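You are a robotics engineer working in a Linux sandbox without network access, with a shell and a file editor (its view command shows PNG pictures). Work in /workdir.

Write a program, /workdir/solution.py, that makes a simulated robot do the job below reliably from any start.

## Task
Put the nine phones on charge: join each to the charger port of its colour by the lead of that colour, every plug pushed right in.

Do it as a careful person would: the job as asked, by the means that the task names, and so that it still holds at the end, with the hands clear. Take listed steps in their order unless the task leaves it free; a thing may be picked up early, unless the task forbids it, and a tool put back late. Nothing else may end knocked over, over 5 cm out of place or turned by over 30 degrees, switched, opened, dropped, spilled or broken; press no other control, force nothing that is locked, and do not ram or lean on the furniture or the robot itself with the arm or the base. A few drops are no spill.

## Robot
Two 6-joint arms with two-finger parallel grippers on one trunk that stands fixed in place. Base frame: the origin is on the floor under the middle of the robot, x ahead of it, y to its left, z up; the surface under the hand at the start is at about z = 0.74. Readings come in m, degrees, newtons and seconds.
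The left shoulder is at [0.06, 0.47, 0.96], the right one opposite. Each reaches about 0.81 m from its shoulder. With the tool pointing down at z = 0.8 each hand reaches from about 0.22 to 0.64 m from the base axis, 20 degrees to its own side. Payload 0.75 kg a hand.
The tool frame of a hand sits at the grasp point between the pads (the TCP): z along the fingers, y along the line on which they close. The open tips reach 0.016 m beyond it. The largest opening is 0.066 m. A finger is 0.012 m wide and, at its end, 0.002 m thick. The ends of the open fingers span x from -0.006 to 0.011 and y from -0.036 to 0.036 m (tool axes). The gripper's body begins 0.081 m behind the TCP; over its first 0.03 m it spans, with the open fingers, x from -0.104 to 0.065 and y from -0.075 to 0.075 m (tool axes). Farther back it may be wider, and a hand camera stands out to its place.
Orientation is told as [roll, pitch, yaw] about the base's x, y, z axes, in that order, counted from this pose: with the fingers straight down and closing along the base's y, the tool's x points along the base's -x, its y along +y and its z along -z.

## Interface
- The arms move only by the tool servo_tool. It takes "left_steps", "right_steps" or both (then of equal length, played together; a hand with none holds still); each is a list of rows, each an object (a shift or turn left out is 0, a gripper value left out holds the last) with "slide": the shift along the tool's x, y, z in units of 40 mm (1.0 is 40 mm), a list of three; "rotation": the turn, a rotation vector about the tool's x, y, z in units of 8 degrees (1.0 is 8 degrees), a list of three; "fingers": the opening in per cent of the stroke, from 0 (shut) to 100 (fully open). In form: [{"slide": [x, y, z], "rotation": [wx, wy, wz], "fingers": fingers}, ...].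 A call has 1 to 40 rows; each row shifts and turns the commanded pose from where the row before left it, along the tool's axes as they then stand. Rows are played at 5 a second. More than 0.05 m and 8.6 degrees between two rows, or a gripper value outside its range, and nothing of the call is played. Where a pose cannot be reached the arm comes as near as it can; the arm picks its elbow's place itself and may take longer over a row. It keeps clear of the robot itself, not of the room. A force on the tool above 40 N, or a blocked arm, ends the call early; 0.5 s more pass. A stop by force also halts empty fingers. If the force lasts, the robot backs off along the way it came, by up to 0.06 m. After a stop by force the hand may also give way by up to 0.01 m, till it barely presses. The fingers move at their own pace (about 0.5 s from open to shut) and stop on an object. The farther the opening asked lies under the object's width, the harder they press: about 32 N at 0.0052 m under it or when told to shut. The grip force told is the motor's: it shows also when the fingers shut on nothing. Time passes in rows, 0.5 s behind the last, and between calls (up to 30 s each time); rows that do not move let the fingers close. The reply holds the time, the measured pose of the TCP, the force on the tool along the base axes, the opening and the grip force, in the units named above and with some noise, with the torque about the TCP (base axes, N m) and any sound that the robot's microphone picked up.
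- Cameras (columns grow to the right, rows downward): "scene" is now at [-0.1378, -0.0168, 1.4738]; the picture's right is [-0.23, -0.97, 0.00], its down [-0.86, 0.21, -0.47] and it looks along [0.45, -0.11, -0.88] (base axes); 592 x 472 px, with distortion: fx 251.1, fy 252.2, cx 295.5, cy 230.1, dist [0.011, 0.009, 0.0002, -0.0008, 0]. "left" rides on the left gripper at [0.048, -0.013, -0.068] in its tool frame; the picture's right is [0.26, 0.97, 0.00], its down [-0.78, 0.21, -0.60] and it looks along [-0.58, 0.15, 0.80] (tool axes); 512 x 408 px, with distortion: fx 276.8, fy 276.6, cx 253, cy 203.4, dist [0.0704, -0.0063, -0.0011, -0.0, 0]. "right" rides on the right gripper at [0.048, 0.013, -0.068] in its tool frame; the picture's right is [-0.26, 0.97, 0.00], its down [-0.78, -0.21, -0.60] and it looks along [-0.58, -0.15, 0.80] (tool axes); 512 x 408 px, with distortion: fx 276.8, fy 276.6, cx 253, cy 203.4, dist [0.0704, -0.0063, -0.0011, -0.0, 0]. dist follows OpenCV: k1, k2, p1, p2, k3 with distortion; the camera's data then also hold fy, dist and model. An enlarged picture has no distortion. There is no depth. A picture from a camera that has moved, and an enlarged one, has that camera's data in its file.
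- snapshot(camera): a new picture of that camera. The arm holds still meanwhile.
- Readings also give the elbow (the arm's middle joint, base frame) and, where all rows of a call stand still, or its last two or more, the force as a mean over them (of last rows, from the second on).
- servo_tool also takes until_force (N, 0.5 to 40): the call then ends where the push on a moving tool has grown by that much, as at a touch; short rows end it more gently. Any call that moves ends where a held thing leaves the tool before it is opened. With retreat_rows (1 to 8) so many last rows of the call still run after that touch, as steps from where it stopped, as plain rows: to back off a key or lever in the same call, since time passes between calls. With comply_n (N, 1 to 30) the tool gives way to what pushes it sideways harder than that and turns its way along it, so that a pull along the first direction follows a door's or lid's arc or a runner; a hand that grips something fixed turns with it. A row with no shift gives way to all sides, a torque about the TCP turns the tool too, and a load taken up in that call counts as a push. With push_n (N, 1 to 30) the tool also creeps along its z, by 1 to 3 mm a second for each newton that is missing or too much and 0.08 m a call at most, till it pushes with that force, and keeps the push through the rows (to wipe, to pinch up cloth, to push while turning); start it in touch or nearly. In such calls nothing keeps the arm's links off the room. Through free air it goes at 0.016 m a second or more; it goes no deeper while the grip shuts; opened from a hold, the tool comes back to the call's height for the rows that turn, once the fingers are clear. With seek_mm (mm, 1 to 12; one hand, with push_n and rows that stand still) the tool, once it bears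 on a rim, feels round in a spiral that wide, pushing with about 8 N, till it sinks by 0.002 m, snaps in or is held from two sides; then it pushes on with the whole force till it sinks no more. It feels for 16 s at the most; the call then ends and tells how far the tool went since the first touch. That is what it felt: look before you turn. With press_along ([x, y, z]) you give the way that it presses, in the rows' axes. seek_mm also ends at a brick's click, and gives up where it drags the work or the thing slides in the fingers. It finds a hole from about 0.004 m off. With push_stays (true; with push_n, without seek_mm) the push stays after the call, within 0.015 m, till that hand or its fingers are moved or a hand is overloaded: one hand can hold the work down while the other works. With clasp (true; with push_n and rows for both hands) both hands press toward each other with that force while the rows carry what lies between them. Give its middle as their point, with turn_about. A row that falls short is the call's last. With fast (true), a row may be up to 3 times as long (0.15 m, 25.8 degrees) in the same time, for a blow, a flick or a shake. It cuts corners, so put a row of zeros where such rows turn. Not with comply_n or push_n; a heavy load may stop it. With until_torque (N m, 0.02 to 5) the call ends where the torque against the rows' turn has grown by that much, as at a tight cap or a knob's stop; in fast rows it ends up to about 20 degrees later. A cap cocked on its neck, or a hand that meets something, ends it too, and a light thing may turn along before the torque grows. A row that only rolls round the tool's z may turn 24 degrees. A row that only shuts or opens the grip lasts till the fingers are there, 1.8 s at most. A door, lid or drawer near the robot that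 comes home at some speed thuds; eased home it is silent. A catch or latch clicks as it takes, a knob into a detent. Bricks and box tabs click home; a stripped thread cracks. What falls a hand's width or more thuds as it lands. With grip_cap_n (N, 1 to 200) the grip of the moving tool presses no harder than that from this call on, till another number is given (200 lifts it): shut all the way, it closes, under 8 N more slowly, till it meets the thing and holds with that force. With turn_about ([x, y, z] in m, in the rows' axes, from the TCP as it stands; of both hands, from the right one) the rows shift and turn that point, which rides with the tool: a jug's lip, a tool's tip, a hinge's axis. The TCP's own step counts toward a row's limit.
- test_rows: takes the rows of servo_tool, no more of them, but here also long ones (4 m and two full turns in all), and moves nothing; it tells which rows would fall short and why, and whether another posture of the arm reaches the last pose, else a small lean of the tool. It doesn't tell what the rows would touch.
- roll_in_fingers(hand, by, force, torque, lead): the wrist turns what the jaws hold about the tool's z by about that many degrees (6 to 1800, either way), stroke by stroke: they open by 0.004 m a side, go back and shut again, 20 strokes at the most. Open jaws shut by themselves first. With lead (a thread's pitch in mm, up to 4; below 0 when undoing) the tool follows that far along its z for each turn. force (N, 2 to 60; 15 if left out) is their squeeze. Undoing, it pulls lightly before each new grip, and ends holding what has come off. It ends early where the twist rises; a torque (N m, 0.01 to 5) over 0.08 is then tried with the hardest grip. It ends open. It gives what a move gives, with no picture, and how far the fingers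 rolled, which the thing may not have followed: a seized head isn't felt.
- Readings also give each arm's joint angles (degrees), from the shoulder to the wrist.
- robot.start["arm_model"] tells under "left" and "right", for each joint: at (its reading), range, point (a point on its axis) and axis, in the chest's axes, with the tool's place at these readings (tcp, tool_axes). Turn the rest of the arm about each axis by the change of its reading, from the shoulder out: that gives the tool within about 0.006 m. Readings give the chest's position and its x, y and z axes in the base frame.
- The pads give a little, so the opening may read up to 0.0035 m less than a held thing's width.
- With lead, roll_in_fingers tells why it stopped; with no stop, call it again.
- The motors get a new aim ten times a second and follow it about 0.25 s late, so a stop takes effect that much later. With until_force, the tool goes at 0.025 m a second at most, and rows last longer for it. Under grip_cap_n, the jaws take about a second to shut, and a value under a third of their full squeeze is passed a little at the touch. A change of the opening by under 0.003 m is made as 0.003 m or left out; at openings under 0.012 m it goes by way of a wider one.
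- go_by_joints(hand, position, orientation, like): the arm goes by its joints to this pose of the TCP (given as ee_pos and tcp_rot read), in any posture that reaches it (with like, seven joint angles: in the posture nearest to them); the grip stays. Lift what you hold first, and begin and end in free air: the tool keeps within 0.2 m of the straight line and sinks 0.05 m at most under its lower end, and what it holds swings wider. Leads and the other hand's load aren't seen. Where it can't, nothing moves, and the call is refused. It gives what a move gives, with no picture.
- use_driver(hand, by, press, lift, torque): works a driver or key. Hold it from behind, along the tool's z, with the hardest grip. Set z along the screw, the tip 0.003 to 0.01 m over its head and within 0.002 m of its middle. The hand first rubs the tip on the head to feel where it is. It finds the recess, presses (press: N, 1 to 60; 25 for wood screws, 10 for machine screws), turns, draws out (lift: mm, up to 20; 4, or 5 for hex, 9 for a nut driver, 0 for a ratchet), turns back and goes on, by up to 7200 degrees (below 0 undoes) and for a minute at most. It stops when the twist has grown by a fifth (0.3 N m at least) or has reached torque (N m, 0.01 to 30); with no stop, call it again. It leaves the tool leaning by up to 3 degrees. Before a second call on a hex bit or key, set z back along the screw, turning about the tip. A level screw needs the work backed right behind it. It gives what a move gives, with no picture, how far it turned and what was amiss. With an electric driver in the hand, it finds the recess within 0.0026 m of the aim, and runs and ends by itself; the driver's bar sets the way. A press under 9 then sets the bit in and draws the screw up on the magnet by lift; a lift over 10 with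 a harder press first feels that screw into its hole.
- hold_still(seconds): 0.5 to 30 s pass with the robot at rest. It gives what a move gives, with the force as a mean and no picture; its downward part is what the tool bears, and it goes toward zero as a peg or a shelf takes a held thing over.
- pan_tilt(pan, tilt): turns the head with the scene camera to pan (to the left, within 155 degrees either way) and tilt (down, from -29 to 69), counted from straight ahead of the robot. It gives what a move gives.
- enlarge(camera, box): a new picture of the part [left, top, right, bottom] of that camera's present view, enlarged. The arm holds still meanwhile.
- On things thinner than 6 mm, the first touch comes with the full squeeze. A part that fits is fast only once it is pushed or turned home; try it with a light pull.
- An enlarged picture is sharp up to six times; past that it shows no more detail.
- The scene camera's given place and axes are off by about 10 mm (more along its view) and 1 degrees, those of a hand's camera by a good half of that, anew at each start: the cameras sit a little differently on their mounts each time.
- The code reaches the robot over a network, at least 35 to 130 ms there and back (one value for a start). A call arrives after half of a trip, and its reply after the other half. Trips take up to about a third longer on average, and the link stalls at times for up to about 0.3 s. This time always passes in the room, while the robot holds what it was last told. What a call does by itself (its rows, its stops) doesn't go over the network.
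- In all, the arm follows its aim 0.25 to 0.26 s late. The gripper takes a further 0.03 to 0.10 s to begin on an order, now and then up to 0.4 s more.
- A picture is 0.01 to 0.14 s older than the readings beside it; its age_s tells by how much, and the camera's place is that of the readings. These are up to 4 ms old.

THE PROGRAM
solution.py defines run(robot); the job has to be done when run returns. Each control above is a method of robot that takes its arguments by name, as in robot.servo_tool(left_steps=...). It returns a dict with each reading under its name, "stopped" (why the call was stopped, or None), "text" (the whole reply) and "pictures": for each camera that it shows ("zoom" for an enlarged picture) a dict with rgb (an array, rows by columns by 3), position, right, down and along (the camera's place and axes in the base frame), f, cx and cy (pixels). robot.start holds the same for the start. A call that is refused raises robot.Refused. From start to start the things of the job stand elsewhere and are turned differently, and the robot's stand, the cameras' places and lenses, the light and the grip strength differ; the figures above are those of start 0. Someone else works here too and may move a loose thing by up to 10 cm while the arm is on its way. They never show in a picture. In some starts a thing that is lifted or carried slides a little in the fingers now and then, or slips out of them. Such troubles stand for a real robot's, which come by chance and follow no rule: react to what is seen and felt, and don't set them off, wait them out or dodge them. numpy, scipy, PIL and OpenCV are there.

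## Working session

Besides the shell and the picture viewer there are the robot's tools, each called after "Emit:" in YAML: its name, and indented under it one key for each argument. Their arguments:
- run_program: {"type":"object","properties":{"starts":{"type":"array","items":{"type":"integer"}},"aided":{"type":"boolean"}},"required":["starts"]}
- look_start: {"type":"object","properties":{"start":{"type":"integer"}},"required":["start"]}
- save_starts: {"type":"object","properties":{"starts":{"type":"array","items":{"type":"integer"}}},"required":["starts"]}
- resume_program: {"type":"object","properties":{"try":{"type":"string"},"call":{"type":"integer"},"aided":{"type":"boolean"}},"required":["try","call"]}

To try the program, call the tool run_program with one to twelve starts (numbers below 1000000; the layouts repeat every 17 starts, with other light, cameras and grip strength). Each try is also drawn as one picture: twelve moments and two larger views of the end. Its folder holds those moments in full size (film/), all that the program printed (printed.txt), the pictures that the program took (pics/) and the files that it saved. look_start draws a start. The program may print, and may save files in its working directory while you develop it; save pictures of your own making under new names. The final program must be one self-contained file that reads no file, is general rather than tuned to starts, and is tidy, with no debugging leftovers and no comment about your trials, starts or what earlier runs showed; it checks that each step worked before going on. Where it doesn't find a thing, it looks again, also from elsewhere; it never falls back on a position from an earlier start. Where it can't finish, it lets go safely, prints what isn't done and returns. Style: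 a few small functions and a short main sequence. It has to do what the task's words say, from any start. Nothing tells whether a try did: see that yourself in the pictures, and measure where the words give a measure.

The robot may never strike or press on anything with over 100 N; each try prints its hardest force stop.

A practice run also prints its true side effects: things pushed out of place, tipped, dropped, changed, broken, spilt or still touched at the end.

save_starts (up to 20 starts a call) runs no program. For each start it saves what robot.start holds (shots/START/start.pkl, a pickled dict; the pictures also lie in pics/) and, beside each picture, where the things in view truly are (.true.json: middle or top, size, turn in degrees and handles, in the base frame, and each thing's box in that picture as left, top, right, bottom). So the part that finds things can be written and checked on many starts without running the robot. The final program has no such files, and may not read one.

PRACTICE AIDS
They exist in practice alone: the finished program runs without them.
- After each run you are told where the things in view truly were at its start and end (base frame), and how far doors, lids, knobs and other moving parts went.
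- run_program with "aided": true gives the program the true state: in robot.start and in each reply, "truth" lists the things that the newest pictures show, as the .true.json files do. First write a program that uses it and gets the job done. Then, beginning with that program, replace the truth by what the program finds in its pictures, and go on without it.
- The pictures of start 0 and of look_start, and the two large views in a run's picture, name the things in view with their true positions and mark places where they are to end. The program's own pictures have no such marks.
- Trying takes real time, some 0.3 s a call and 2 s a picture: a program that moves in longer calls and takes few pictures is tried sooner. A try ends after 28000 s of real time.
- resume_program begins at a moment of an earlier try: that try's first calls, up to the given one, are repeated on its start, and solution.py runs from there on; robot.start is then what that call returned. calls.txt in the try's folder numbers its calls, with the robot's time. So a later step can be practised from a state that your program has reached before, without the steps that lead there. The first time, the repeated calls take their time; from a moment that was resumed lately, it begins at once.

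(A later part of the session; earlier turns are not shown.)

```bash
cd /workdir; cat src/f_work.py
```

```text
# ---------------------------------------------------------------- handling plugs

CARRY, TRANSIT = TABLE + 0.3, TABLE + 0.18   # heights of the tool with a hanging lead, and without
LANE = 0.07                                  # how far before the charger a hanging lead clears the joined ones
FORCES = (5, 9, 13, 17, 21, 25, 29, 33)
# Where to aim the nose, in mm to the left of and above the port's middle: a row of touches for each look at the port.
AIMS = [[(0, 0), (0, 0), (0, 0), (0, -1)], [(0, 0), (1.3, 0), (-1.3, 0), (0, 1.2)], [(0, 0), (0, -1.8), (1.3, 1), (-1.3, 1)]]
# How a plug may have slipped in the fingers: mm forward and up, and degrees nose down.
SLIPS = [(0, 0, 0), (0, -3, 0), (0, 3, 0), (0, 0, 15), (0, 0, -15), (-4, 0, 0), (4, 0, 0), (0, -3, -25), (0, -3, 25)]
DRIFT = 0.3   # by how many mm friction draws an advancing nose toward the other arm
Seat = namedtuple("Seat", "hand lean pose")   # which hand pushed a plug in, with which lean, and where the plug then was


def grip_pose(kind, lean):
    """The tool in the frame of a plug that lies flat: fingertips all but on the table, just behind the nose."""
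    tool = hand_pose((0, 0, 0), lean)
    tips = apply(tool, FINGER[1:3])
    return shifted(tool, (kind.toe - tips[:, 0].max(), 0, 0.3 * MM - kind.height / 2 - tips[:, 2].min()))


def common(a, b):
    """The choices that two tables of costs share, with their costs added."""
    return {choice: a[choice] + b[choice] for choice in a if choice in b}


def cheapest(costs):
    if not costs:
        raise Trouble("no grip fits")
    return min(costs, key=costs.get)


class Hand(SeeingArm):
    """Takes up plugs, lays them down and pushes them in. Places are given in the station's frame."""

    def __init__(self, robot, side):
        super().__init__(robot, side)
        self.held = self.kind = self.lean = None   # the plug in the tool's frame, its kind, and the grip on it
        self.home = None                           # where it may be laid down
        self.obstacles = STATION
        self.rest = hand_pose((0.36, 0.46 * self.sign, 1.06), 15)

    def table_grips(self, kind, place):
        """How awkward each possible grip is on a plug that lies here."""
        costs = {}
        for lean in kind.leans:
            tool = place @ grip_pose(kind, lean)
            room = min(clearance(apply(tool, GRIPPER), self.obstacles), clearance(apply(self.station @ tool, GRIPPER), FOOT))
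            if room > 2 * MM:
                costs[self, lean] = abs(lean - 28) / 20 + max(0, 1 - room / 0.012) + self.strain(self.station @ tool)
        return {grip: cost for grip, cost in costs.items() if cost < np.inf}

    def port_grips(self, colour, kind):
        """How awkward each possible grip is at a port. A lead is laid badly if the hand has to turn right for it."""
        port, costs = self.station @ port_place(colour, kind), {}
        for lean in kind.leans[3:]:
            grip = grip_pose(kind, lean)
            cost = abs(lean - 30) / 10 + self.strain(*[port @ frame(x * X) @ grip for x in (0.004, -0.035)])
            if cost < np.inf:
                turn = heading_of(self.eased(shifted(port @ grip, (0, -0.07, 0.21))) @ inv(grip)) if kind is LARGE else 0
                costs[self, lean] = cost + max(0, -turn) / rad(6)
        return costs

    def travel(self, goal, opening=STROKE):
        """With empty fingers: over everything on the table to the goal."""
        here, over = self.pose, []
        if norm((goal - here)[:2, 3]) > 0.09:
            over = [self.at_height(pose, TRANSIT) for pose in (here, goal) if pose[2, 3] < TRANSIT - 0.02]
        self.move(*over, goal, step=0.048, opening=opening)

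    def park(self):
        if norm((self.rest - self.pose)[:3, 3]) > 0.04:
            self.travel(self.rest, None)

    def hover(self, kind, plug, lean):
        """Go to where the camera has a good view of a plug."""
        self.travel(self.eased(shifted(level(plug) @ frame(-0.03 * X) @ grip_pose(kind, min(lean, 30)), 0.07 * Z)))

    def top_view(self, middle, reach):
        return TopView([self.look(box_around(middle, [reach, reach, 0]))], middle[:2] - reach, middle[:2] + reach, middle[2])

    def blobs(self, colour, middle, reach):
        """What looks like a plug of that colour on the table around this point."""
        view = self.top_view(middle, reach)
        return find_plugs(view, colour, ~view.shadow(station_bodies(self.station)))

    def measure(self, colour, kind, plug, spread, tilts=(0,)):
        """Fit a plug that lies at about this pose, or somewhat nearer or farther; returns the pose and its share."""
        picture = self.look(apply(plug, kind.box * 1.2))
        begins = [shifted(kind.tilted(plug, tilt), far * (plug[:3, 3] - picture.eye)) for tilt in tilts for far in (0, -0.05, 0.05)]
        best = fit_plug(picture, colour, kind, begins, spread) #DBG
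        say('   fit', round(best[1], 2), difference(plug, best[0]) * U) #DBG
        return best #DBG
        return fit_plug(picture, colour, kind, begins, spread)

    def spot(self, colour, kind, guess):
        """The pose of a plug that lies near the guess. One of the other kind would seem to lie far off the table's plane."""
        for reach in (0.07, 0.14):
            blobs = self.blobs(colour, apply(guess, kind.middle), reach)
            for blob in sorted(blobs, key=lambda blob: blob[LARGE][0] + blob[SMALL][0] - 3 * blob[kind][0]):
                score, pose = blob[kind]
                if score > 0.45:
                    plug, share = self.measure(colour, kind, pose, spread_of(10, (5, 5, 10)), (0, 22, -15))
                    say('   spot', round(score, 2), (plug - guess)[:3, 3] * 1e3) #DBG
                    if share > 0.55 and -9 * MM < plug[2, 3] - kind.height / 2 - TABLE < 14 * MM:
                        return plug
        raise Trouble("%s is not where it was" % plug_name(colour, kind))

    def pick(self, colour, kind, place, lean, wanted):
        """Take up a plug that lies near this place, with this lean or else with another of the wanted grips."""
        plug = planned = self.station @ place
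        for _ in range(2):
            guess = level(plug)
            self.hover(kind, guess, lean)
            plug = self.spot(colour, kind, guess)
            grips = common(self.table_grips(kind, inv(self.station) @ plug), wanted)
            if (self, lean) not in grips and (grips or norm((plug - planned)[:2, 3]) > 0.015):
                _, lean = cheapest(grips)
            if norm((plug - guess)[:3, 3]) < 0.04:
                break
        say('  pick', self.side, lean, (inv(self.station) @ plug)[:3, 3] * 1e3, np.degrees(turn_of(inv(self.station) @ plug))) #DBG
        self.home = lying(kind, *(inv(self.station) @ plug)[:2, 3])
        self.grasp(colour, kind, plug, lean)

    def settle(self, goal, free):
        """Nudge the tool till it is at the goal; returns how far off it stays."""
        for _ in range(3):
            if norm((goal - self.pose)[:3, 3]) > 1.5 * MM:
                self.nudge(goal, free)
        return norm((goal - self.pose)[:3, 3])

    def grasp(self, colour, kind, plug, lean):
        grip = grip_pose(kind, lean)
        self.move(self.eased(shifted(plug @ grip, 0.04 * Z)), shifted(plug @ grip, 0.012 * Z), step=0.02, opening=kind.width + 0.012)
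        plug, share = self.measure(colour, kind, plug, spread_of(3, 2))
        if share < 0.4:
            raise Trouble("%s has moved" % plug_name(colour, kind))
        self.settle(shifted(plug @ grip, 5 * MM * Z), True)
        if self.settle(plug @ grip, False) > 4.5 * MM:
            say('   at grip', difference(plug @ grip, self.pose) * U, self.reply[self.side + '_contact_force']) #DBG
            raise Trouble("something is in the way beside %s" % plug_name(colour, kind))
        say('   at grip', difference(plug @ grip, self.pose) * U, self.reply[self.side + '_contact_force']) #DBG
        if (self.pose - plug @ grip)[2, 3] > 1.5 * MM:
            self.relax()
        self.pinch(colour, kind, lean, inv(grip) @ frame(difference(inv(grip), inv(self.pose) @ plug)[:3] * [1, 0, 1]))

    def pick_cable(self, colour, place, lean):
        """Take up a cable that passes near this place, with the fingertips on the table."""
        cable, grip, self.home = self.station @ place, grip_pose(CABLE, lean), place
        self.hover(CABLE, cable, lean)
        for reach, height in ((0.03, 0.025), (0.012, 0.008)):
            view = self.top_view(cable[:3, 3], reach)
            offsets = view.points[view.labels == colour] - cable[:3, 3]
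            if len(offsets) < 20:
                raise Trouble("the %s cable is not where it was" % NAMES[colour])
            nearest = offsets[norm(offsets, axis=1).argmin()]
            cable = shifted(cable, offsets[norm(offsets - nearest, axis=1) < 6 * MM].mean(0))
            say('   cable', len(offsets), difference(self.station @ place, cable)[:3] * 1e3) #DBG
            self.move(shifted(cable @ grip, height * Z), step=0.02, opening=0.016)
        for depth in (0, 4 * MM, 8 * MM):
            self.nudge(shifted(cable @ grip, -depth * Z), free=False)
            if (self.pose - cable @ grip)[2, 3] > 3 * MM - depth:
                break
        self.relax()
        say('   at grip', difference(cable @ grip, self.pose) * U, self.reply[self.side + '_contact_force']) #DBG
        self.pinch(colour, CABLE, lean, inv(grip))

    def pinch(self, colour, kind, lean, held):
        """Shut the fingers; their opening has to be that of the one thing."""
        self.kind, self.lean, self.held = kind, lean, held
        self.fingers(0)
        if not self.holds() or self.width > kind.width - 0.4 * MM:
            say('   width', self.width) #DBG
            self.let_go()
            raise Trouble("the fingers did not shut on %s alone" % plug_name(colour, kind))

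    def holds(self):
        return self.kind is not None and abs(self.width + 1.2 * MM - self.kind.width) < 1.5 * MM

    def check_grip(self, colour):
        if not self.holds():
            say('   width', self.width) #DBG
            raise Trouble("%s is not in the fingers" % plug_name(colour, self.kind))

    def carry(self, place, margin=0.025):
        """Lift the whole lead, take it round the front of the station and let it down till the grip is just over the place.

        What hangs first comes to rest. It is set down ahead, and a single plug a margin to its own side, so that nothing crosses."""
        goal = self.station @ place @ inv(self.held)
        top = shifted(goal, {LARGE: (0.04, -margin, 0.19), SMALL: (0.04, margin, 0.19), CABLE: (0.16, 0, 0.16)}[self.kind])
        lane = [shifted(end, min(0, self.station[0, 3] - LANE - end[0, 3]) * X) for end in (self.pose, top)]
        self.move(self.at_height(self.pose, TABLE + 0.12), *[self.at_height(pose, CARRY) for pose in (self.pose, *lane, top)])
        self.home = place
        self.read(self.robot.hold_still(seconds=1.5))
        self.move(*[self.eased(between(top, goal, share)) for share in (0, 0.35, 0.7)], step=0.025)

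    def set_down(self, place):
        goal = self.station @ place @ inv(self.held)
        self.move(shifted(goal, 8 * MM * Z), step=0.02)
        self.nudge(shifted(goal, MM * Z), free=False)
        self.let_go()

    def let_go(self):
        self.fingers(min(self.width + 0.011, STROKE))
        self.held = self.kind = None
        self.move(self.eased(shifted(self.pose, (-0.005, 0, 0.04))), step=0.02)

    def withdraw(self):
        """Lay down what is still held, and clear the table."""
        if self.holds():
            goal = self.station @ self.home @ inv(self.held)
            try:
                self.move(self.eased(shifted(self.pose, 0.002 * Z - 0.015 * (self.pose @ self.held)[:3, 0])), step=0.01)
                if norm((goal - self.pose)[:2, 3]) > 0.18:
                    self.carry(self.home)
                else:
                    self.move(self.at_height(goal, max(self.pose[2, 3], goal[2, 3] + 0.015)), step=0.02)
                self.set_down(self.home)
            except Trouble:
                self.let_go()
        elif self.kind is not None:
            self.let_go()
        self.park()

    def nose_at(self, port):
        """Where the tip of the held plug is, in the port's frame."""
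        return apply(inv(port) @ self.pose @ self.held, self.kind.nose * X)

    def pose_for(self, port, tip):
        """The tool's pose that puts the tip of the held plug here, in mm in the port's frame."""
        return port @ frame(np.array(tip) * MM - self.kind.nose * X) @ inv(self.held)

    def aside(self, colour):
        """From how many mm to the right the held plug can come to its port, pushing the cables of joined leads aside."""
        port = self.station @ port_place(colour, self.kind)
        return next((y for y in (40, 22, 10) if self.strain(*[self.pose_for(port, (x, -y, 0)) for x in (-3, -30)]) < np.inf), 0)

    def measure_grip(self, colour):
        """Measure how the plug sits in the fingers."""
        self.check_grip(colour)
        picture = self.look(apply(self.pose @ self.held, self.kind.box))
        begins = [self.kind.tilted(self.pose @ self.held @ frame((x * MM, 0, z * MM)), tilt) for x, z, tilt in SLIPS]
        plug, share = fit_plug(picture, colour, self.kind, begins, spread_of((4, 0.5, 4), (1, 10, 1)), held=True)
        say('   held', round(share, 2), difference(begins[0], plug) * U, self.width) #DBG
        toe, heel = apply(inv(plug) @ self.pose, FINGER[1:3])
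        if share < 0.45 or toe[0] > -MM or heel[2] > MM:
            raise Trouble("%s sits badly in the fingers" % plug_name(colour, self.kind))
        self.held = inv(self.pose) @ plug

    def covers(self):
        """What the fingers and the held plug hide."""
        plug = [apply(self.pose @ self.held, part) for part in (self.kind.body, self.kind.metal)]
        return finger_covers(self.pose, self.width, -self.sign) + plug

    def viewpoint(self, port, gap):
        """The pose, with the nose this many mm before the port, from which the port shows best between the fingers."""
        covers = [apply(inv(self.pose @ self.seat), cover) for cover in self.covers()]

        def worth(tip):
            rim = apply(inv(self.pose_for(port, tip) @ self.seat) @ port, self.kind.rim)
            return min(gaps(self.camera.raw, rim, covers).min(), 6) - norm(tip[1:]) / 4

        tip = max([(-gap, y, z) for y in range(-12, 13, 2) for z in range(-6, 9, 2)], key=worth) #DBG
        say('   viewpoint', tip, round(worth(tip) + norm(tip[1:]) / 4, 1)) #DBG
        return self.pose_for(port, max([(-gap, y, z) for y in range(-12, 13, 2) for z in range(-6, 9, 2)], key=worth))

    def sight_port(self, colour, port, reach):
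        """The port, moved within its plane to where the camera sees it past the held plug, or None."""
        picture = self.look(apply(port, box_around(0, [0, 0.01 + reach, 0.006 + reach])))
        hole = find_port(picture, colour, self.kind, port, reach, self.covers())
        if hole is None:
            say('   port not found', round(float(find_port.score), 2)) #DBG
            return None
        seen, share = fit_port(picture, self.kind, hole, spread_of((2, 2, 2), (1, 0.4, 0.4)), self.covers())
        say('   port', round(float(find_port.score), 2), round(share, 2), difference(port, seen) * U, 'nose', self.nose_at(seen) * 1e3) #DBG
        middle, eye = apply(inv(port), [seen[:3, 3], picture.eye])
        return port @ frame(middle - (middle - eye) * middle[0] / (middle - eye)[0]) if share > 0.55 else None

    def line_up(self, colour):
        """Measure the held plug beside its port, then the port from the front; returns the port's pose.

        A port that the fingers hide from every side is placed by the ports seen before."""
        port = self.station @ port_place(colour, self.kind)
        self.move(self.pose_for(port, (-32, -self.aside(colour), 2)), step=0.025)
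        self.measure_grip(colour)
        for gap, astray in ((20, 0), (14, 0), (18, 4), (18, -4)):
            self.move(self.viewpoint(shifted(port, astray * MM * Y), gap), step=0.02)
            seen = self.sight_port(colour, port, 0.01)
            if seen is not None:
                self.nudge(self.viewpoint(seen, 13))
                nearer = self.sight_port(colour, seen, 0.002)
                return seen if nearer is None else nearer
        say('TROUBLE (blind)') #DBG
        return port

    def sweep_in(self, colour, port):
        """Bring the nose to its port along the face, so that no cable stays between the two."""
        aside = min(self.aside(colour), 20)
        for tip in ((-10, -aside, 0), (-4, -aside, 0), (-4, -2, 0)):
            self.nudge(self.pose_for(port, tip), free=False)

    def touch(self, port, aim):
        """Feed the plug's tip to the port's mouth."""
        for gap in (4, 2, 0, 0, 0):
            self.nudge(self.pose_for(port, (-gap, *aim)), free=gap == 2)
            say('     gap', gap, self.nose_at(port) * 1e3) #DBG
            if gap == 0 and norm(self.nose_at(port)[1:] / MM - aim) < 0.6:
                return

    def press(self, port, aim):
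        """Push harder step by step, as long as the plug goes in; tells whether it snapped home, and how deep the port's mouth lay."""
        latched, tips = self.snaps - self.pops, [self.nose_at(port) / MM]
        with suppress(Trouble):
            for force in FORCES:
                self.push(self.pose_for(port, (min(tips[-1][0] + 2, 11), *aim)), port[:3, 0], force)
                tips.append(self.nose_at(port) / MM)
                say('   press', force, tips[-1], self.reply[self.side + '_contact_force'], self.snaps - self.pops - latched) #DBG
                stuck = 10 < force <= 21 and tips[-1][0] - tips[1][0] < (force - 9.5) / 7
                if self.snaps - self.pops > latched or stuck or norm(tips[-1][1:] - aim) > 3 + force / 10:
                    break
        self.relax()
        if self.snaps - self.pops > latched:
            return True, self.nose_at(port)[0] - self.kind.nose
        return False, tips[:2][-1][0] * MM

    def deepen(self, port, depth):
        """The port, moved along the line of sight to the depth at which it was felt; the station follows it."""
        sight = (port - self.pose @ self.seat)[:3, 3]
        shift = sight / (sight @ port[:3, 0]) * np.clip(depth, -3 * MM, 3 * MM)
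        self.station[:3, 3] += 0.7 * shift
        return shifted(port, shift)

    def insert(self, colour):
        """Push the held plug right into its port, and let go; returns its seat."""
        for aims in AIMS:
            port = self.line_up(colour)
            self.station[:3, 3] += 0.7 * (port - self.station @ port_place(colour, self.kind))[:3, 3]
            self.sweep_in(colour, port)
            for aim in np.add(aims, (DRIFT * self.sign, 0)):
                self.touch(port, aim)
                home, depth = self.press(port, aim)
                say('   IN' if home else 'MISSED', self.nose_at(port) * 1e3, aim, round(depth * 1e3, 1)) #DBG
                port = self.deepen(port, depth)
                if home:
                    seat = Seat(self, self.lean, self.pose @ self.held)
                    self.let_go()
                    return seat
                self.nudge(self.pose_for(port, (-6, *aim)), free=False)
                self.check_grip(colour)
                if self.nose_at(port)[0] > max(depth, 0) + MM:
                    self.pull_out(port)
            self.move(self.pose_for(port, (-20, 0, 0)), step=0.01)
        raise Trouble("%s does not go in" % plug_name(colour, self.kind))

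    def pull_out(self, seat):
        """Draw the held plug straight out of its port."""
        for force in FORCES:
            self.push(shifted(self.pose, -2 * MM * seat[:3, 0]), -seat[:3, 0], force)
            say('   pull', force, self.nose_at(seat) * 1e3, self.pops) #DBG
            if self.nose_at(seat)[0] < -2 * MM:
                break
        self.relax()
        if self.nose_at(seat)[0] > 0:
            self.let_go()
            raise Trouble("a plug does not come out")
        self.move(self.pose_for(seat, (-20, 0, 0)), step=0.01)

    def find_seated(self, colour, kind, seat):
        """The pose of a plug that was pushed in here, or None if the port shows empty."""
        plug, share = self.measure(colour, kind, seat, spread_of((5, 1.5, 1), 3))
        if share > 0.55:
            return plug
        picture = self.look(apply(seat, box_around(0, 0.016)))
        return seat if find_port(picture, colour, kind, seat, 0.003, picture.fingers, 0.7) is None else None
```

```bash
cd /workdir; cat src/a_geom.py src/b_arm.py src/c_model.py
```

```text
"""Join nine phones to a charger, each by the lead of its colour."""
from collections import Counter, namedtuple
from contextlib import suppress
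from functools import partial

import cv2
import numpy as np
from scipy.optimize import least_squares
from scipy.spatial.transform import Rotation

MM = 0.001
X, Y, Z = np.eye(3)
inv, norm, rad = np.linalg.inv, np.linalg.norm, np.radians


class Trouble(Exception):
    """A step did not work out."""


# ---------------------------------------------------------------- geometry

def frame(position=(0, 0, 0), turn=(0, 0, 0)):
    """A 4x4 pose from a position and a rotation vector."""
    pose = np.eye(4)
    pose[:3, :3] = cv2.Rodrigues(np.array(turn, float))[0]
    pose[:3, 3] = position
    return pose


def turn_of(pose):
    return cv2.Rodrigues(np.ascontiguousarray(pose[:3, :3]))[0][:, 0]


def frame_from_axes(position, axes):
    u, _, vt = np.linalg.svd(np.transpose(axes))
    pose = frame(position)
    pose[:3, :3] = u @ vt
    return pose


def apply(pose, points):
    return np.asarray(points) @ pose[:3, :3].T + pose[:3, 3]


def shifted(pose, shift):
    return frame(shift) @ pose


def between(a, b, share):
    pose = a @ frame(turn=share * turn_of(inv(a) @ b))
    pose[:3, 3] = a[:3, 3] + share * (b - a)[:3, 3]
    return pose


def heading_of(pose):
    return np.arctan2(pose[1, 0], pose[0, 0])


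FINGERS_DOWN = np.diag([-1.0, 1.0, -1.0, 1.0])


def hand_pose(position, lean, heading=0.0):
    """The tool with its fingers leaning forward by `lean` degrees from straight down."""
    return frame(position, heading * Z) @ frame(turn=-rad(lean) * Y) @ FINGERS_DOWN


def difference(a, b):
    """Shift and turn from pose a to pose b, along the axes of a."""
    step = inv(a) @ b
    return np.r_[step[:3, 3], turn_of(step)]


def level(pose):
    return frame(pose[:3, 3], heading_of(pose) * Z)


def grid(xs, ys, z):
    return np.stack(np.broadcast_arrays(xs[:, None], ys[None, :], z), -1)


def box_around(point, half):
    return point + np.array([[x, y, z] for x in (-1, 1) for y in (-1, 1) for z in (-1, 1)]) * half


# ---------------------------------------------------------------- arms

STROKE = 0.066
JOINTS = [0, 1, 3, 4, 5, 6]
STIFFNESS = np.array([100.0, 200.0, 215.0, 67.0, 123.0, 60.0])   # N m per radian
STICKY = np.array([1, 1, 1, 0, 0, 0])                            # joints whose friction is worth leading
SCATTER = rad([0.06, 0.12, 0.17, 0.3, 0.3, 0.3])                 # how well a joint repeats


class Chain:
    """Kinematics of one arm. The true joint angles are the motors' plus `offsets`."""

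    def __init__(self, start, side):
        model = start["arm_model"][side]
        chest = frame_from_axes(start["chest position"], start["chest axes"])
        self.zero, self.offsets = rad(model["at"])[JOINTS], np.zeros(6)
        self.low, self.high = rad(model["range"])[JOINTS].T
        self.low[2:5], self.high[3] = rad([22, -135, 9]), rad(135)   # keep off the stretched elbow and wrist
        self.points = apply(chest, model["point"])[JOINTS]
        axes = np.array(model["axis"])[JOINTS] @ chest[:3, :3].T
        self.axes = axes / norm(axes, axis=1)[:, None]
        self.tool = chest @ frame_from_axes(model["tcp"], model["tool_axes"])

    def forward(self, q):
        """The tool's pose and the Jacobian."""
        pose, axes, points = np.eye(4), [], []
        for axis, point, angle in zip(self.axes, self.points, q + self.offsets - self.zero):
            axes.append(pose[:3, :3] @ axis)
            points.append(apply(pose, point))
            joint = frame(turn=axis * angle)
            joint[:3, 3] = point - joint[:3, :3] @ point
            pose = pose @ joint
        pose = pose @ self.tool
        return pose, np.r_[np.cross(axes, pose[:3, 3] - points).T, np.transpose(axes)]

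    def inverse(self, goal, q):
        """The joint angles near q that reach the goal, or None."""
        for _ in range(25):
            pose, jacobian = self.forward(q)
            error = np.r_[(goal - pose)[:3, 3], turn_of(goal @ inv(pose))]
            step = np.linalg.solve(jacobian.T @ jacobian + 1e-6 * np.eye(6), jacobian.T @ error)
            q = q + step * min(1, 0.5 / (np.abs(step).max() + 1e-12))
            if np.abs(error).max() < 1e-4:
                return q
        return None

    def solve(self, goal):
        """The joint angles for the goal with the elbow up and the wrist bent down, or None."""
        outward = apply(goal, -0.2 * Z) - self.points[1]
        if norm(outward) > 0.63:
            return None
        bearing = np.arctan2(outward[1], outward[0])
        roll = (np.pi - np.arctan2(-goal[0, 1], goal[1, 1]) + bearing) % (2 * np.pi) - np.pi
        q = self.inverse(goal, np.r_[bearing, rad([25, 100, 0, 50]), roll])
        if q is not None and q[4] < 0:
            q = q + [0, 0, 0, np.pi, -2 * q[4], np.pi]
        return None if q is None else (q + np.pi) % (2 * np.pi) - np.pi

    def margin(self, q):
        """Degrees to the nearest limit of a joint."""
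        return -90.0 if q is None else np.degrees(np.minimum(q - self.low, self.high - q).min())


class Arm:
    """One arm, with the command that it trails and the play that its joints have."""

    def __init__(self, robot, side):
        self.robot, self.side, self.sign = robot, side, 1 if side == "left" else -1
        self.motors, self.chain = Chain(robot.start, side), Chain(robot.start, side)
        self.friction = rad([[0, 0.27], [-1.0, 0.72], [-0.45, 0.42], [0, 0], [0, 0], [0, 0]])
        self.doubt = np.array([np.diag(rad([0.3, 0.12]) ** 2)] * 6)
        self.snaps = self.pops = 0   # how often a plug was heard to latch, and to come out again
        self.read(robot.start)
        self.aim = self.goal = self.q

    @property
    def pose(self):
        return self.chain.forward(self.q)[0]

    def read(self, reply):
        self.reply = reply #DBG
        turn = Rotation.from_euler("xyz", reply[self.side + "_tcp_rot"], degrees=True).as_rotvec()
        self.q = rad(reply[self.side + "_joint angles"])[JOINTS]
        self.refine(frame(reply[self.side + "_ee_pos"], turn) @ FINGERS_DOWN)
        self.width = reply[self.side + "_width"]
        self.snaps += (reply.get("heard") or "").count("snap")
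        self.pops += (reply.get("heard") or "").count("pop")

    def refine(self, reading):
        """Take the joint angles from a reading of the tool's pose, which is the finer of the two."""
        finer = self.motors.inverse(reading, self.q)
        if finer is not None and np.abs(finer - self.q).max() < rad(3):
            self.q = finer

    def anchor(self, q):
        """Give the arm an absolute command, as the robot may have dropped the last one."""
        command, self.goal = q + self.lead(0), q
        pose = self.motors.forward(command)[0]
        angles = Rotation.from_matrix((pose @ FINGERS_DOWN)[:3, :3]).as_euler("xyz", degrees=True)
        try:
            self.read(self.robot.go_by_joints(hand=self.side, position=pose[:3, 3].tolist(), orientation=angles.tolist(),
                                              like=np.insert(np.degrees(command), 2, 0).tolist()))
            self.aim = command
        except self.robot.Refused:
            say('ANCHOR REFUSED') #DBG
            self.glide(command, 3)

    def relax(self):
        """Bring the command back to where the arm is."""
        self.anchor(self.q)

    def give_up(self, reason):
        self.aim = self.q
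        self.relax()
        raise Trouble("the %s arm %s" % (self.side, reason))

    def rows(self, path):
        """The rows that take the command through these joint angles."""
        rows, last = [], self.motors.forward(self.aim)[0]
        for q in path:
            pose = self.motors.forward(q)[0]
            step = difference(last, pose)
            for parts in range(int(max(norm(step[:3]) / 0.049, norm(step[3:]) / rad(8.4))) + 1, 0, -1):
                stop = between(last, pose, 1 / parts)
                step, last = difference(last, stop), stop
                rows.append({"slide": (step[:3] / 0.04).tolist(), "rotation": (step[3:] / rad(8)).tolist()})
        return rows

    def play(self, path, opening=None):
        """Send the arm through these joint angles, one per row."""
        rows = self.rows(path)
        self.aim = path[-1]
        if opening is not None:
            rows[0]["fingers"] = min(100, opening / STROKE * 100)
        for first in range(0, len(rows), 40):
            before = self.q #DBG
            reply = self.robot.servo_tool(**{self.side + "_steps": rows[first:first + 40]})
            self.read(reply)
            note('play', side=self.side, path=np.array(path), q0=before, q=self.q, t=reply['time']) #DBG
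            if reply["stopped"]:
                say('STOPPED', reply["stopped"]) #DBG
                self.give_up("was stopped")

    def reach(self, goal, near=None):
        q = self.chain.solve(goal) if near is None else self.chain.inverse(goal, near)
        if self.chain.margin(q) < 0.3:
            raise Trouble("a pose is out of the %s arm's reach" % self.side)
        return q

    def eased(self, pose):
        """This pose, turned as little as it takes for the joints to reach it with ease."""
        outward = pose[:2, 3] - self.chain.points[0, :2]
        easy = hand_pose(pose[:3, 3], np.interp(norm(outward), (0.25, 0.7), (0, 55)), np.arctan2(outward[1], outward[0]))
        for share in np.linspace(0, 1, 13):
            if self.chain.margin(self.chain.solve(between(pose, easy, share))) > 4:
                break
        return between(pose, easy, share)

    def at_height(self, pose, z):
        return self.eased(shifted(pose, (z - pose[2, 3]) * Z))

    def strain(self, *poses):
        """0 if the joints reach all these poses with ease, more near their limits, infinite beyond."""
        margin = 90
        for pose in poses:
            margin = min(margin, self.chain.margin(self.chain.solve(pose)))
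            if margin < 3:
                return np.inf
        return max(0, 12 - margin) / 5

    def lead(self, way):
        """How far the command has to lie from joints that are to move this way."""
        return self.friction[:, 0] + way * self.friction[:, 1]

    def learn(self, way, travel):
        """A Kalman step on each joint's sag and friction."""
        self.doubt[:, 0, 0] += (0.01 * travel + rad(0.02)) ** 2
        seen = np.c_[np.ones(6), way]
        reach = np.einsum("jab,jb->ja", self.doubt, seen)
        gain = reach / ((seen * reach).sum(1) + SCATTER ** 2)[:, None]
        gain[(way == 0) & (STICKY == 1)] = 0
        self.friction += gain * np.clip(self.aim - self.q - self.lead(way), -rad(1), rad(1))[:, None]
        self.doubt -= gain[:, :, None] * reach[:, None, :]

    def move(self, *goals, step=0.04, opening=None):
        """Go through free air to each goal in turn; the joints take the straight way."""
        begin, path = self.q, [self.goal]
        for goal in goals:
            q, apart = self.reach(goal), difference(self.chain.forward(path[-1])[0], goal)
            count = int(max(norm(apart[:3]) / step, norm(apart[3:]) / rad(7), np.abs(q - path[-1]).max() / rad(10))) + 1
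            path += list(np.linspace(path[-1], q, count + 1)[1:])
        way = np.sign(path[-1] - path[-2]) * (np.abs(path[-1] - path[-2]) > rad(0.3)) * STICKY
        self.goal = path[-1]
        self.play([q + self.lead(0) for q in path[1:-1]] + [self.goal + self.lead(way)], opening)
        if norm(difference(self.pose, goals[-1]) * [1, 1, 1, 0.2, 0.2, 0.2]) > 0.03:
            say('SHORT', np.degrees(self.q - self.goal)) #DBG
            self.give_up("fell short")
        self.learn(way, np.abs(self.q - begin).max())

    def glide(self, command, rows=1):
        rows = max(rows, int(np.abs(command - self.aim).max() / rad(2)) + 1)
        self.play(list(np.linspace(self.aim, command, rows + 1)[1:]))

    def nudge(self, goal, free=True):
        """A short, exact move."""
        self.goal = self.reach(goal, self.q)
        way = np.sign(self.goal - self.q) * (np.abs(self.goal - self.q) > rad(0.015)) * STICKY
        self.glide(self.goal + self.lead(way))
        if free:
            self.learn(way, 0)

    def bearing(self, q, way, force):
        """The command that presses from these joint angles with that force, while the tool moves this way."""
        jacobian = self.chain.forward(q)[1]
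        way = np.clip(np.linalg.solve(jacobian, np.r_[way, 0, 0, 0]) / 0.3, -1, 1) * STICKY
        return q + self.lead(way) + jacobian[:3].T @ force / STIFFNESS

    def push(self, goal, along, force):
        """Bear toward the goal: the command lies as far beyond it as this force bends the joints.

        Past 21 N such a command would count as a blocked arm, so the robot's own pressing adds the rest."""
        self.goal = self.reach(goal, self.q)
        if force <= 21:
            self.glide(self.bearing(self.goal, along, along * force), 2)
        else:
            rows = {self.side + "_steps": [{"slide": [0, 0, 0]}] * 5}
            self.read(self.robot.servo_tool(**rows, push_n=force - 8, press_along=(along @ self.pose[:3, :3]).tolist()))

    def fingers(self, opening):
        """Set the opening, in metres."""
        self.play([self.aim] * 3, opening)
        if opening == 0 or abs(self.width - opening) > 2 * MM:
            self.read(self.robot.hold_still(seconds=0.5))


# ---------------------------------------------------------------- the things

TABLE = 0.74
NAMES = ["red", "blue", "yellow", "green", "pink", "orange", "teal", "white", "purple"]
WHITE, WOOD = NAMES.index("white"), len(NAMES)
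# Colours in units of the grey mat: the nine leads, then the wood.
TINTS = np.array([[1.66, 0.4, 0.33], [0.55, 0.9, 1.6], [2.04, 1.71, 0.3], [0.67, 1.3, 0.67], [2.1, 1.35, 1.55],
                  [2.0, 1.02, 0.3], [0.37, 1.12, 1.11], [2.2, 2.2, 2.15], [1.08, 0.7, 1.39], [1.35, 1.08, 0.81]])
PITCH = 0.043
SPAN = 0.045   # how far to the right of the large plug the small one comes to lie
BEND = np.array([-0.14, -0.021, 0])   # and where, from there, the middle of the cable does
PORT_HEIGHT = 0.021
PLATE = 0.013   # how far a charger port's coloured plate reaches below it
SHELVES = np.array([[0.041, 0, 0.034], [0.0815, 0, 0.0715]])   # from a charger port to the phone above it
# Outline of a fingertip in the tool frame, with y counted outward from the opening.
FINGER = np.array([[-17, 3.1, -14], [-6, 0, 16], [3.8, 0, 16.3], [3.8, 1.55, 16.3], [6.5, 9, 1]]) * MM
# More corners of a finger, farther up, and those of its knuckle.
SHANK = np.array([[-25, 5, -40], [-15, 35, -40], [13, 26, -30], [13.5, 5.8, -45]]) * MM
KNUCKLE = np.array([[x, y, z] for x, z in ((0, -45), (21, -45), (22, -54)) for y in (6, 20)]) * MM
# The charger and the two shelves in the station's frame, and the robot's foot in the base frame, as boxes.
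STATION = np.array([[[0, -222, -21], [33, 222, 18]], [[35, -222, -21], [250, 222, 39]], [[78, -178, 39], [250, 178, 78]]]) * MM
FOOT = np.array([[[-0.3, -1, 0], [0.195, 1, 0.835]]])
# Points on the outside of a half-open gripper with its cameras, in the tool frame.
GRIPPER = np.array([[x, y * side, z] for side in (1, -1) for x, y, z in (
    *np.linspace((-6, 16, 16), (-25, 36, -45), 7), *np.linspace((4, 16, 16), (22, 36, -45), 7),
    *np.linspace((0, 16, 16), (0, 42, -45), 7), (-18, 75, -75), (18, 75, -75), (-18, 50, -75), (18, 50, -75),
    (-104, 25, -90), (-55, 25, -90), (65, 25, -68))]) * MM


def clearance(points, boxes):
    return norm(np.maximum(np.maximum(boxes[:, None, 0] - points, points - boxes[:, None, 1]), 0), axis=2).min()


def rounded(x, width, height, radius):
    angles = np.linspace(0, np.pi / 2, 4)
    return [[x, sy * (width / 2 - radius * (1 - np.cos(a))), sz * (height / 2 - radius * (1 - np.sin(a)))]
            for sy in (1, -1) for sz in (1, -1) for a in angles]


class Kind:
    """A kind of plug and its port. A plug's frame lies at the foot of its nose, x along the nose."""

    def __init__(self, name, body, nose, port):
        self.name, self.leans = name, (-20, -10, 0, 10, 20, 25, 30, 35, 40, 45, 50)
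        self.toe = -4.5 * MM   # how far forward the fingertips may come
        self.length, self.width, self.height = np.array(body) * MM
        self.nose, nose_width, nose_height = np.array(nose) * MM
        self.port = np.array(port) * MM   # half width and half height inside the rim
        self.rim = np.array(rounded(0, *2 * self.port, 0)[::4])
        bevel = 0.25 * MM
        self.body = np.vstack([rounded(x, self.width - 2 * inset, self.height - 2 * inset, 1.8 * MM - inset) for x, inset in
                               ((0, bevel), (-bevel, 0), (bevel - self.length, 0), (-self.length, bevel))])
        self.sleeve = np.array(rounded(-self.length, 5.9 * MM, 5.9 * MM, 2.95 * MM)
                               + rounded(-self.length - 8 * MM, 4.5 * MM, 4.5 * MM, 2.25 * MM))
        self.metal = np.array(rounded(0, nose_width, nose_height, 0) + rounded(self.nose, nose_width, nose_height, 0))
        self.middle = -self.length / 2 * X
        self.box = box_around(self.middle, [self.length / 2 + 0.009, self.width / 2 + 0.003, self.height / 2 + 0.003])

    def tilted(self, plug, degrees):
        """A plug's pose with its nose tipped down about its middle."""
        return plug @ frame(self.middle, rad(degrees) * Y) @ frame(-self.middle)


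LARGE = Kind("large plug", (21.9, 16, 8.03), (9, 12, 4.5), (6.6, 2.85))
SMALL = Kind("small plug", (19.85, 12, 6.55), (6.5, 8.3, 2.5), (4.75, 1.83))
CABLE = namedtuple("Cable", "name width height toe leans")("cable", 3.2 * MM, 3.2 * MM, 5 * MM, (-10, 0, 10))
PLUGS = [(colour, kind) for colour in range(9) for kind in (LARGE, SMALL)]


def port_place(colour, kind):
    """A port's frame in the station's, whose origin is the charger's middle port; x leads into the port."""
    return frame((4 - colour) * PITCH * Y + (SHELVES[colour % 2] if kind is SMALL else 0))


def lying(kind, x, y):
    """A plug flat on the table with its nose ahead, in the station's frame."""
    return frame((x, y, kind.height / 2 - PORT_HEIGHT))


def plug_name(colour, kind):
    return "the %s %s" % (NAMES[colour], kind.name)
```

```bash
cd /workdir; cat src/g_scene.py src/e_hand.py src/dbg.py dev/e22.py; cat build.sh
```

```text
# ---------------------------------------------------------------- the view from the head

TILES = (0.41, 0, -0.41)   # the middles of the pictures that cover the table


class Scene:
    """The table as the head's camera shows it, in the station's frame."""

    def __init__(self, robot):
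        self.robot = robot

    def find_station(self):
        for pan, tilt in ((0, 50), (0, 58), (12, 50), (-12, 50)):
            self.robot.pan_tilt(pan=pan, tilt=tilt)
            shot = self.robot.snapshot(camera="scene")["pictures"]["scene"]
            self.camera, self.pose = Camera(self.robot, "scene", shot), camera_pose(shot)
            self.station = frame((0.48, 0, TABLE + PORT_HEIGHT))
            self.camera.balance(self.tile(0), grid(np.arange(0.3, 0.42, 0.005), np.arange(-0.2, 0.2, 0.005), TABLE))
            share, self.station = find_station([self.tile(y) for y in TILES], (0.3, -0.5), (0.7, 0.5))
            if share > 0.4:
                return
        raise Trouble("the charger is not in view")

    def tile(self, y):
        return self.camera.enlarge(self.pose, apply(self.station, box_around([0.02, y, -PORT_HEIGHT], [0.3, 0.21, 0])))

    def survey(self, seated, middles=TILES):
        pictures = [self.tile(y) for y in middles]
        for picture in pictures:
            picture.place(inv(self.station) @ picture.pose)
        self.view = TopView(pictures, (-0.28, -0.62), (0.32, 0.62), 0.004 - PORT_HEIGHT)
        self.open = ~self.view.shadow(station_bodies(np.eye(4)) + [apply(port_place(*plug), plug[1].body) for plug in seated])
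        self.leads = np.full(self.open.shape, -1)
        for colour in range(9):
            mask = (self.view.labels == colour) & self.open & (self.view.points[..., 0] > -0.22)
            mask = cv2.morphologyEx(mask.astype(np.uint8), cv2.MORPH_OPEN, np.ones((2, 2), np.uint8))
            _, parts, stats, _ = cv2.connectedComponentsWithStats(mask)
            self.leads[(parts > 0) & (stats[parts, 4] > 80)] = colour
        note('survey', rgb=cv2.imencode('.jpg', np.clip(self.view.rgb[::-1, ::-1, ::-1] * 110, 0, 255).astype('u1'))[1]) #DBG

    def plugs(self, colour, kinds):
        """Where the loose plugs of that colour lie, as {kind: pose}."""
        return best_plugs(find_plugs(self.view, colour, self.open), kinds)

    def cable(self, colour):
        return cable_places(self.view, self.leads == colour)

    def shows_right_of(self, colour, y):
        """Whether a plug of that colour lies on the table to the right of this line."""
        return any(score > 0.35 and pose[1, 3] < y for score, pose in (blob[SMALL] for blob in find_plugs(self.view, colour, self.open)))

    def patch(self, low, high):
        """The colours of the leads' pixels in a rectangle."""
        (top, left), (bottom, right) = self.view.index([[*low, 0], [*high, 0]]).clip(0).astype(int)
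        patch = self.leads[top:bottom, left:right]
        return patch[patch >= 0]

    def lying_in(self, strip):
        """The colours of the leads that reach into a strip before the charger, given by its right and left edge."""
        counts = np.bincount(self.patch((-0.22, strip[0]), (0, strip[1])), minlength=9)
        return [colour for colour in range(9) if counts[colour] > 60]

    def crowding(self, colour, x, y):
        """How much other leads are in the way if this one's large plug is laid here: most of all those that are needed before it."""
        plug, lead, around = (self.patch((x - back, y - right), (x + ahead, y + left)) for back, ahead, right, left in
                              ((0.035, 0.012, 0.022, 0.022), (0.145, 0.012, 0.08, 0.015), (0.16, 0.025, 0.095, 0.03)))
        return min(((plug != colour).sum() + (lead < colour).sum()) / 20, 20) + min((around != colour).sum() / 120, 8)

    def hemmed(self, colour, kind, plug):
        """How much other leads lie where the fingers would come down beside this plug or cable."""
        sides = grid(kind.toe + np.arange(-16, 4) * MM, np.outer((1, -1), kind.width / 2 + np.arange(9) * MM).ravel(), 0)
        index = self.view.index(apply(plug, sides)).round().astype(int).clip(0, np.array(self.leads.shape) - 1)
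        found = self.leads[index[..., 0], index[..., 1]]
        return min(((found >= 0) & (found != colour)).sum() / 3, 8)

# ---------------------------------------------------------------- an arm with its camera

# Views of the ports: how far to the hand's side, heading, lean, how far back and how high.
VIEWS = [(0.06, 0, 30, 0.1, 0.08), (0.14, 0, 35, 0.07, 0.05), (0.13, 25, 25, 0.09, 0.08), (0.06, -30, 30, 0.08, 0.07),
         (0.12, 0, 12, 0.07, 0.12)]
SUNK = 1.6 * MM   # how far behind the rim that the camera sees a plug meets its port


class SeeingArm(Arm):
    """An arm that looks through its hand's camera and learns where the station is."""

    def __init__(self, robot, side):
        super().__init__(robot, side)
        shot = robot.start["pictures"][side]
        self.camera = Camera(robot, side, shot)
        self.seat = self.mount = inv(self.pose) @ camera_pose(shot)
        self.station = None

    def look(self, points):
        picture = self.camera.enlarge(self.pose @ self.seat, points)
        self.refine(picture.pose @ inv(self.mount))
        picture.place(self.pose @ self.seat)
        picture.width = self.width
        picture.fingers = finger_covers(self.pose, self.width, -self.sign)
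        note('cam', pose=picture.pose, grey=self.camera.grey, tool=self.pose, fingers=picture.fingers, width=self.width, q=self.q, side=self.side) #DBG
        return picture

    def find_fingers(self, station):
        """Learn the camera's grey from the mat and its true seat from the fingertips."""
        mat = apply(station, grid(np.arange(-0.1, 0.2, 0.01), self.sign * np.arange(0.26, 0.42, 0.01), -PORT_HEIGHT))
        self.camera.balance(self.look(mat.reshape(-1, 3)), mat)
        for openings in ((0.042, 0.028), (0.05, 0.035), (0.034, 0.02)):
            pictures = []
            for opening in openings:
                self.fingers(opening)
                pictures.append(self.look(apply(self.pose, box_around(6 * MM * Z, [0.014, opening / 2 + 0.014, 0.014]))))
                pictures[-1].place(self.seat)
            seen, share = fit_fingers(pictures)
            if share > 0.8:
                self.seat = inv(seen) @ self.seat
                return
            self.move(self.eased(shifted(self.pose, (-0.02, -0.06 * self.sign, -0.03))))
        raise Trouble("the %s hand does not see its fingers" % self.side)

    def sight_ports(self, station, y):
        """Each port that shows around this y: its place in the station, and where the camera sees it."""
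        middle = apply(station, (0.02, np.clip(y - station[1, 3], -0.125, 0.125), 0.03))
        picture, found = self.look(box_around(middle, [0.02, 0.07, 0.045])), []
        for colour, kind in PLUGS:
            port = station @ port_place(colour, kind)
            hole = find_port(picture, colour, kind, port, 0.02, []) if picture.border(picture.project(port[:3, 3])) > 0 else None
            for far in (0, 0.08, -0.08, 0.16, -0.16) if hole is not None else ():
                begin = shifted(hole, far * (hole[:3, 3] - picture.eye))
                seen, share = fit_port(picture, kind, begin, spread_of(10, 4), picture.fingers)
                if share > 0.7:
                    found.append((port_place(colour, kind)[:3, 3], apply(picture.into_camera, seen[:3, 3])))
                    break
        return np.array(found).reshape(-1, 2, 3)

    def adjust(self, sightings, expected):
        """Choose the joints' offsets and the station's pose that explain the sightings; returns the misses in mm."""
        spread = np.r_[rad([0.7, 0.7, 0.7, 3.5, 2, 3]), 0.03, 0.03, rad(1.2)]

        def misses(values):
            self.chain.offsets, (x, y, turn) = (values * spread)[:6], (values * spread)[6:]
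            self.station = expected @ frame((x, y, 0), turn * Z)
            points = [(apply(inv(self.chain.forward(q)[0] @ self.seat) @ self.station, found[:, 0]), found[:, 1])
                      for q, found in sightings]
            return np.vstack([point * seen[:, 2:] / point[:, 2:] - seen for point, seen in points])[:, :2].ravel() / MM

        values = np.zeros(9)
        for tolerance in (10, 3, 0.6):
            def costs(values):
                miss = misses(values) / tolerance
                return np.r_[miss / (1 + miss ** 2) ** 0.4, values]
            values = least_squares(costs, values, max_nfev=15).x
        return norm(misses(values).reshape(-1, 2), axis=1)

    def calibrate(self, guess):
        """Look at the ports from several sides, to learn where they are and how the joints differ from their readings."""
        sightings, good, self.station = [], 0, guess
        for aside, heading, lean, back, height in VIEWS * 2:
            y = self.sign * max(self.sign * guess[1, 3] + aside, aside - 0.04)
            goal = frame((self.station[0, 3], y, TABLE + 0.05), self.sign * rad(heading) * Z) @ hand_pose((-back, 0, height), lean)
            if self.chain.margin(self.chain.solve(goal)) < 2:
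                continue
            self.move(goal, opening=STROKE)
            found = self.sight_ports(self.station, y) if sightings else []
            if len(found) < 4:
                whole = self.look(box_around(guess[:3, 3], 0.25))
                found = self.sight_ports(find_station([whole], guess[:2, 3] - (0.08, 0.3), guess[:2, 3] + (0.08, 0.3))[1], y)
            if len(found) >= 3:
                sightings.append((self.q, found))
                misses = self.adjust(sightings, guess)
                good = np.sum(misses < 1)
                say(self.side, 'view', heading, len(found), good, np.median(misses), np.degrees(self.chain.offsets), self.station[:3, 3] * 1e3, np.degrees(heading_of(self.station))) #DBG
            if len(sightings) >= 4 and good >= 16:
                break
        if good < 6:
            raise Trouble("the %s hand does not see the ports" % self.side)
        self.station = self.station @ frame(SUNK * X)

import pickle, time as _time, traceback
np.set_printoptions(precision=2, suppress=True, linewidth=200)
LOG = []
U = np.array([1e3, 1e3, 1e3, 57.3, 57.3, 57.3])
_txt = open('log.txt', 'w')
CALLS = [0]
LIMIT = dict(troubles=10, time=1900)
class Abort(BaseException): pass
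def say(*a):
    if a and a[0] == 'TROUBLE':
        LIMIT['troubles'] -= 1
        if LIMIT['troubles'] < 0: print(CALLS[0], *a, file=_txt, flush=True); raise Abort()
    print(CALLS[0], *a, file=_txt, flush=True)
def note(tag, **kw):
    LOG.append(dict(tag=tag, call=CALLS[0], **kw))
def _brief(t):
    return ' | '.join(l for l in t.split('\n') if not l.startswith(('stops so far', 'left_', 'right_', 'chest', 'head', 'time', 'left joint', 'right joint')))
class Spy:
    def __init__(s, robot):
        s._r = robot; s.start = robot.start; s.Refused = robot.Refused
    def __getattr__(s, name):
        def call(**kw):
            r = getattr(s._r, name)(**kw); CALLS[0] += 1
            if 'pictures' in r and name in ('enlarge', 'snapshot'):
                for k, p in r['pictures'].items():
                    p['call'] = CALLS[0]
                    note('pic', cam=kw['camera'], pic={**p, 'rgb': cv2.imencode('.jpg', p['rgb'][:, :, ::-1], [1, 95, cv2.IMWRITE_JPEG_SAMPLING_FACTOR, cv2.IMWRITE_JPEG_SAMPLING_FACTOR_444])[1]})
            else:
                if r.get('time', 0) > LIMIT['time']: raise Abort()
                note('reply', name=name, r={k: v for k, v in r.items() if k not in ('pictures', 'text', 'truth')})
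                if _brief(r['text']).strip(): say('  TEXT', r.get('time'), _brief(r['text']))
            return r
        return call
def _wrap(main):
    def run(robot):
        t0 = _time.time(); c0 = _time.process_time()
        try: main(Spy(robot))
        except Abort: say('ABORTED'); print('aborted')
        except Exception:
            say(traceback.format_exc()); print(traceback.format_exc()[-600:])
        finally:
            say('real', round(_time.time() - t0), 'cpu', round(_time.process_time() - c0))
            pickle.dump(dict(log=LOG, start={k: v for k, v in robot.start.items() if k != 'pictures'}), open('log.pkl', 'wb'))
    return run
import sys as _sys
LIMIT.update(troubles=30, time=2300)
_run, _play = run, Arm.play
def run(robot):
    rng = np.random.default_rng(int(abs(robot.start['left_ee_pos'][0]) * 1e4) + int(abs(robot.start['right_ee_pos'][1]) * 1e4))
    left = [7]
    def play(self, path, opening=None):
        who = _sys._getframe(2).f_code.co_name
        p = {'carry': 0.17, 'fetch_end': 0.1, 'line_up': 0.05}.get(who, 0) * (1.5 if robot.job.seats else 0.3)
        if _sys._getframe(1).f_code.co_name == 'move' and self.holds() and left[0] and rng.random() < p:
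            left[0] -= 1
            k = rng.integers(len(path)) + 1
            _play(self, path[:k], opening)
            say('DROP', who, self.kind.name, k, len(path), (inv(self.station) @ self.pose)[:3, 3] * 1e3)
            _play(self, [self.aim] * 3, self.width + 0.008); _play(self, [self.aim] * 3, 0)
            self.give_up('was stopped')
        _play(self, path, opening)
    Arm.play = play
    init = Job.__init__
    def __init__(self, r): init(self, r); robot.job = self
    Job.__init__ = __init__
    _run(robot)
    robot.job.survey()
#!/bin/bash
# ./build.sh final | dev | path/to/experiment.py
cd /workdir
parts=$(ls src/[a-z]_*.py)
if [ "$1" = final ]; then cat $parts | grep -v '#DBG' > solution.py
elif [ "$1" = dev ]; then (cat $parts src/dbg.py; echo 'run = _wrap(run)') > solution.py
else (cat $parts src/dbg.py $1; echo 'run = _wrap(run)') > solution.py; fi
(cat $parts; echo 'def say(*a): pass'; echo 'U = np.array([1e3, 1e3, 1e3, 57.3, 57.3, 57.3])'; echo 'def note(*a, **k): pass') > dev/lib.py
python -m py_compile solution.py
```

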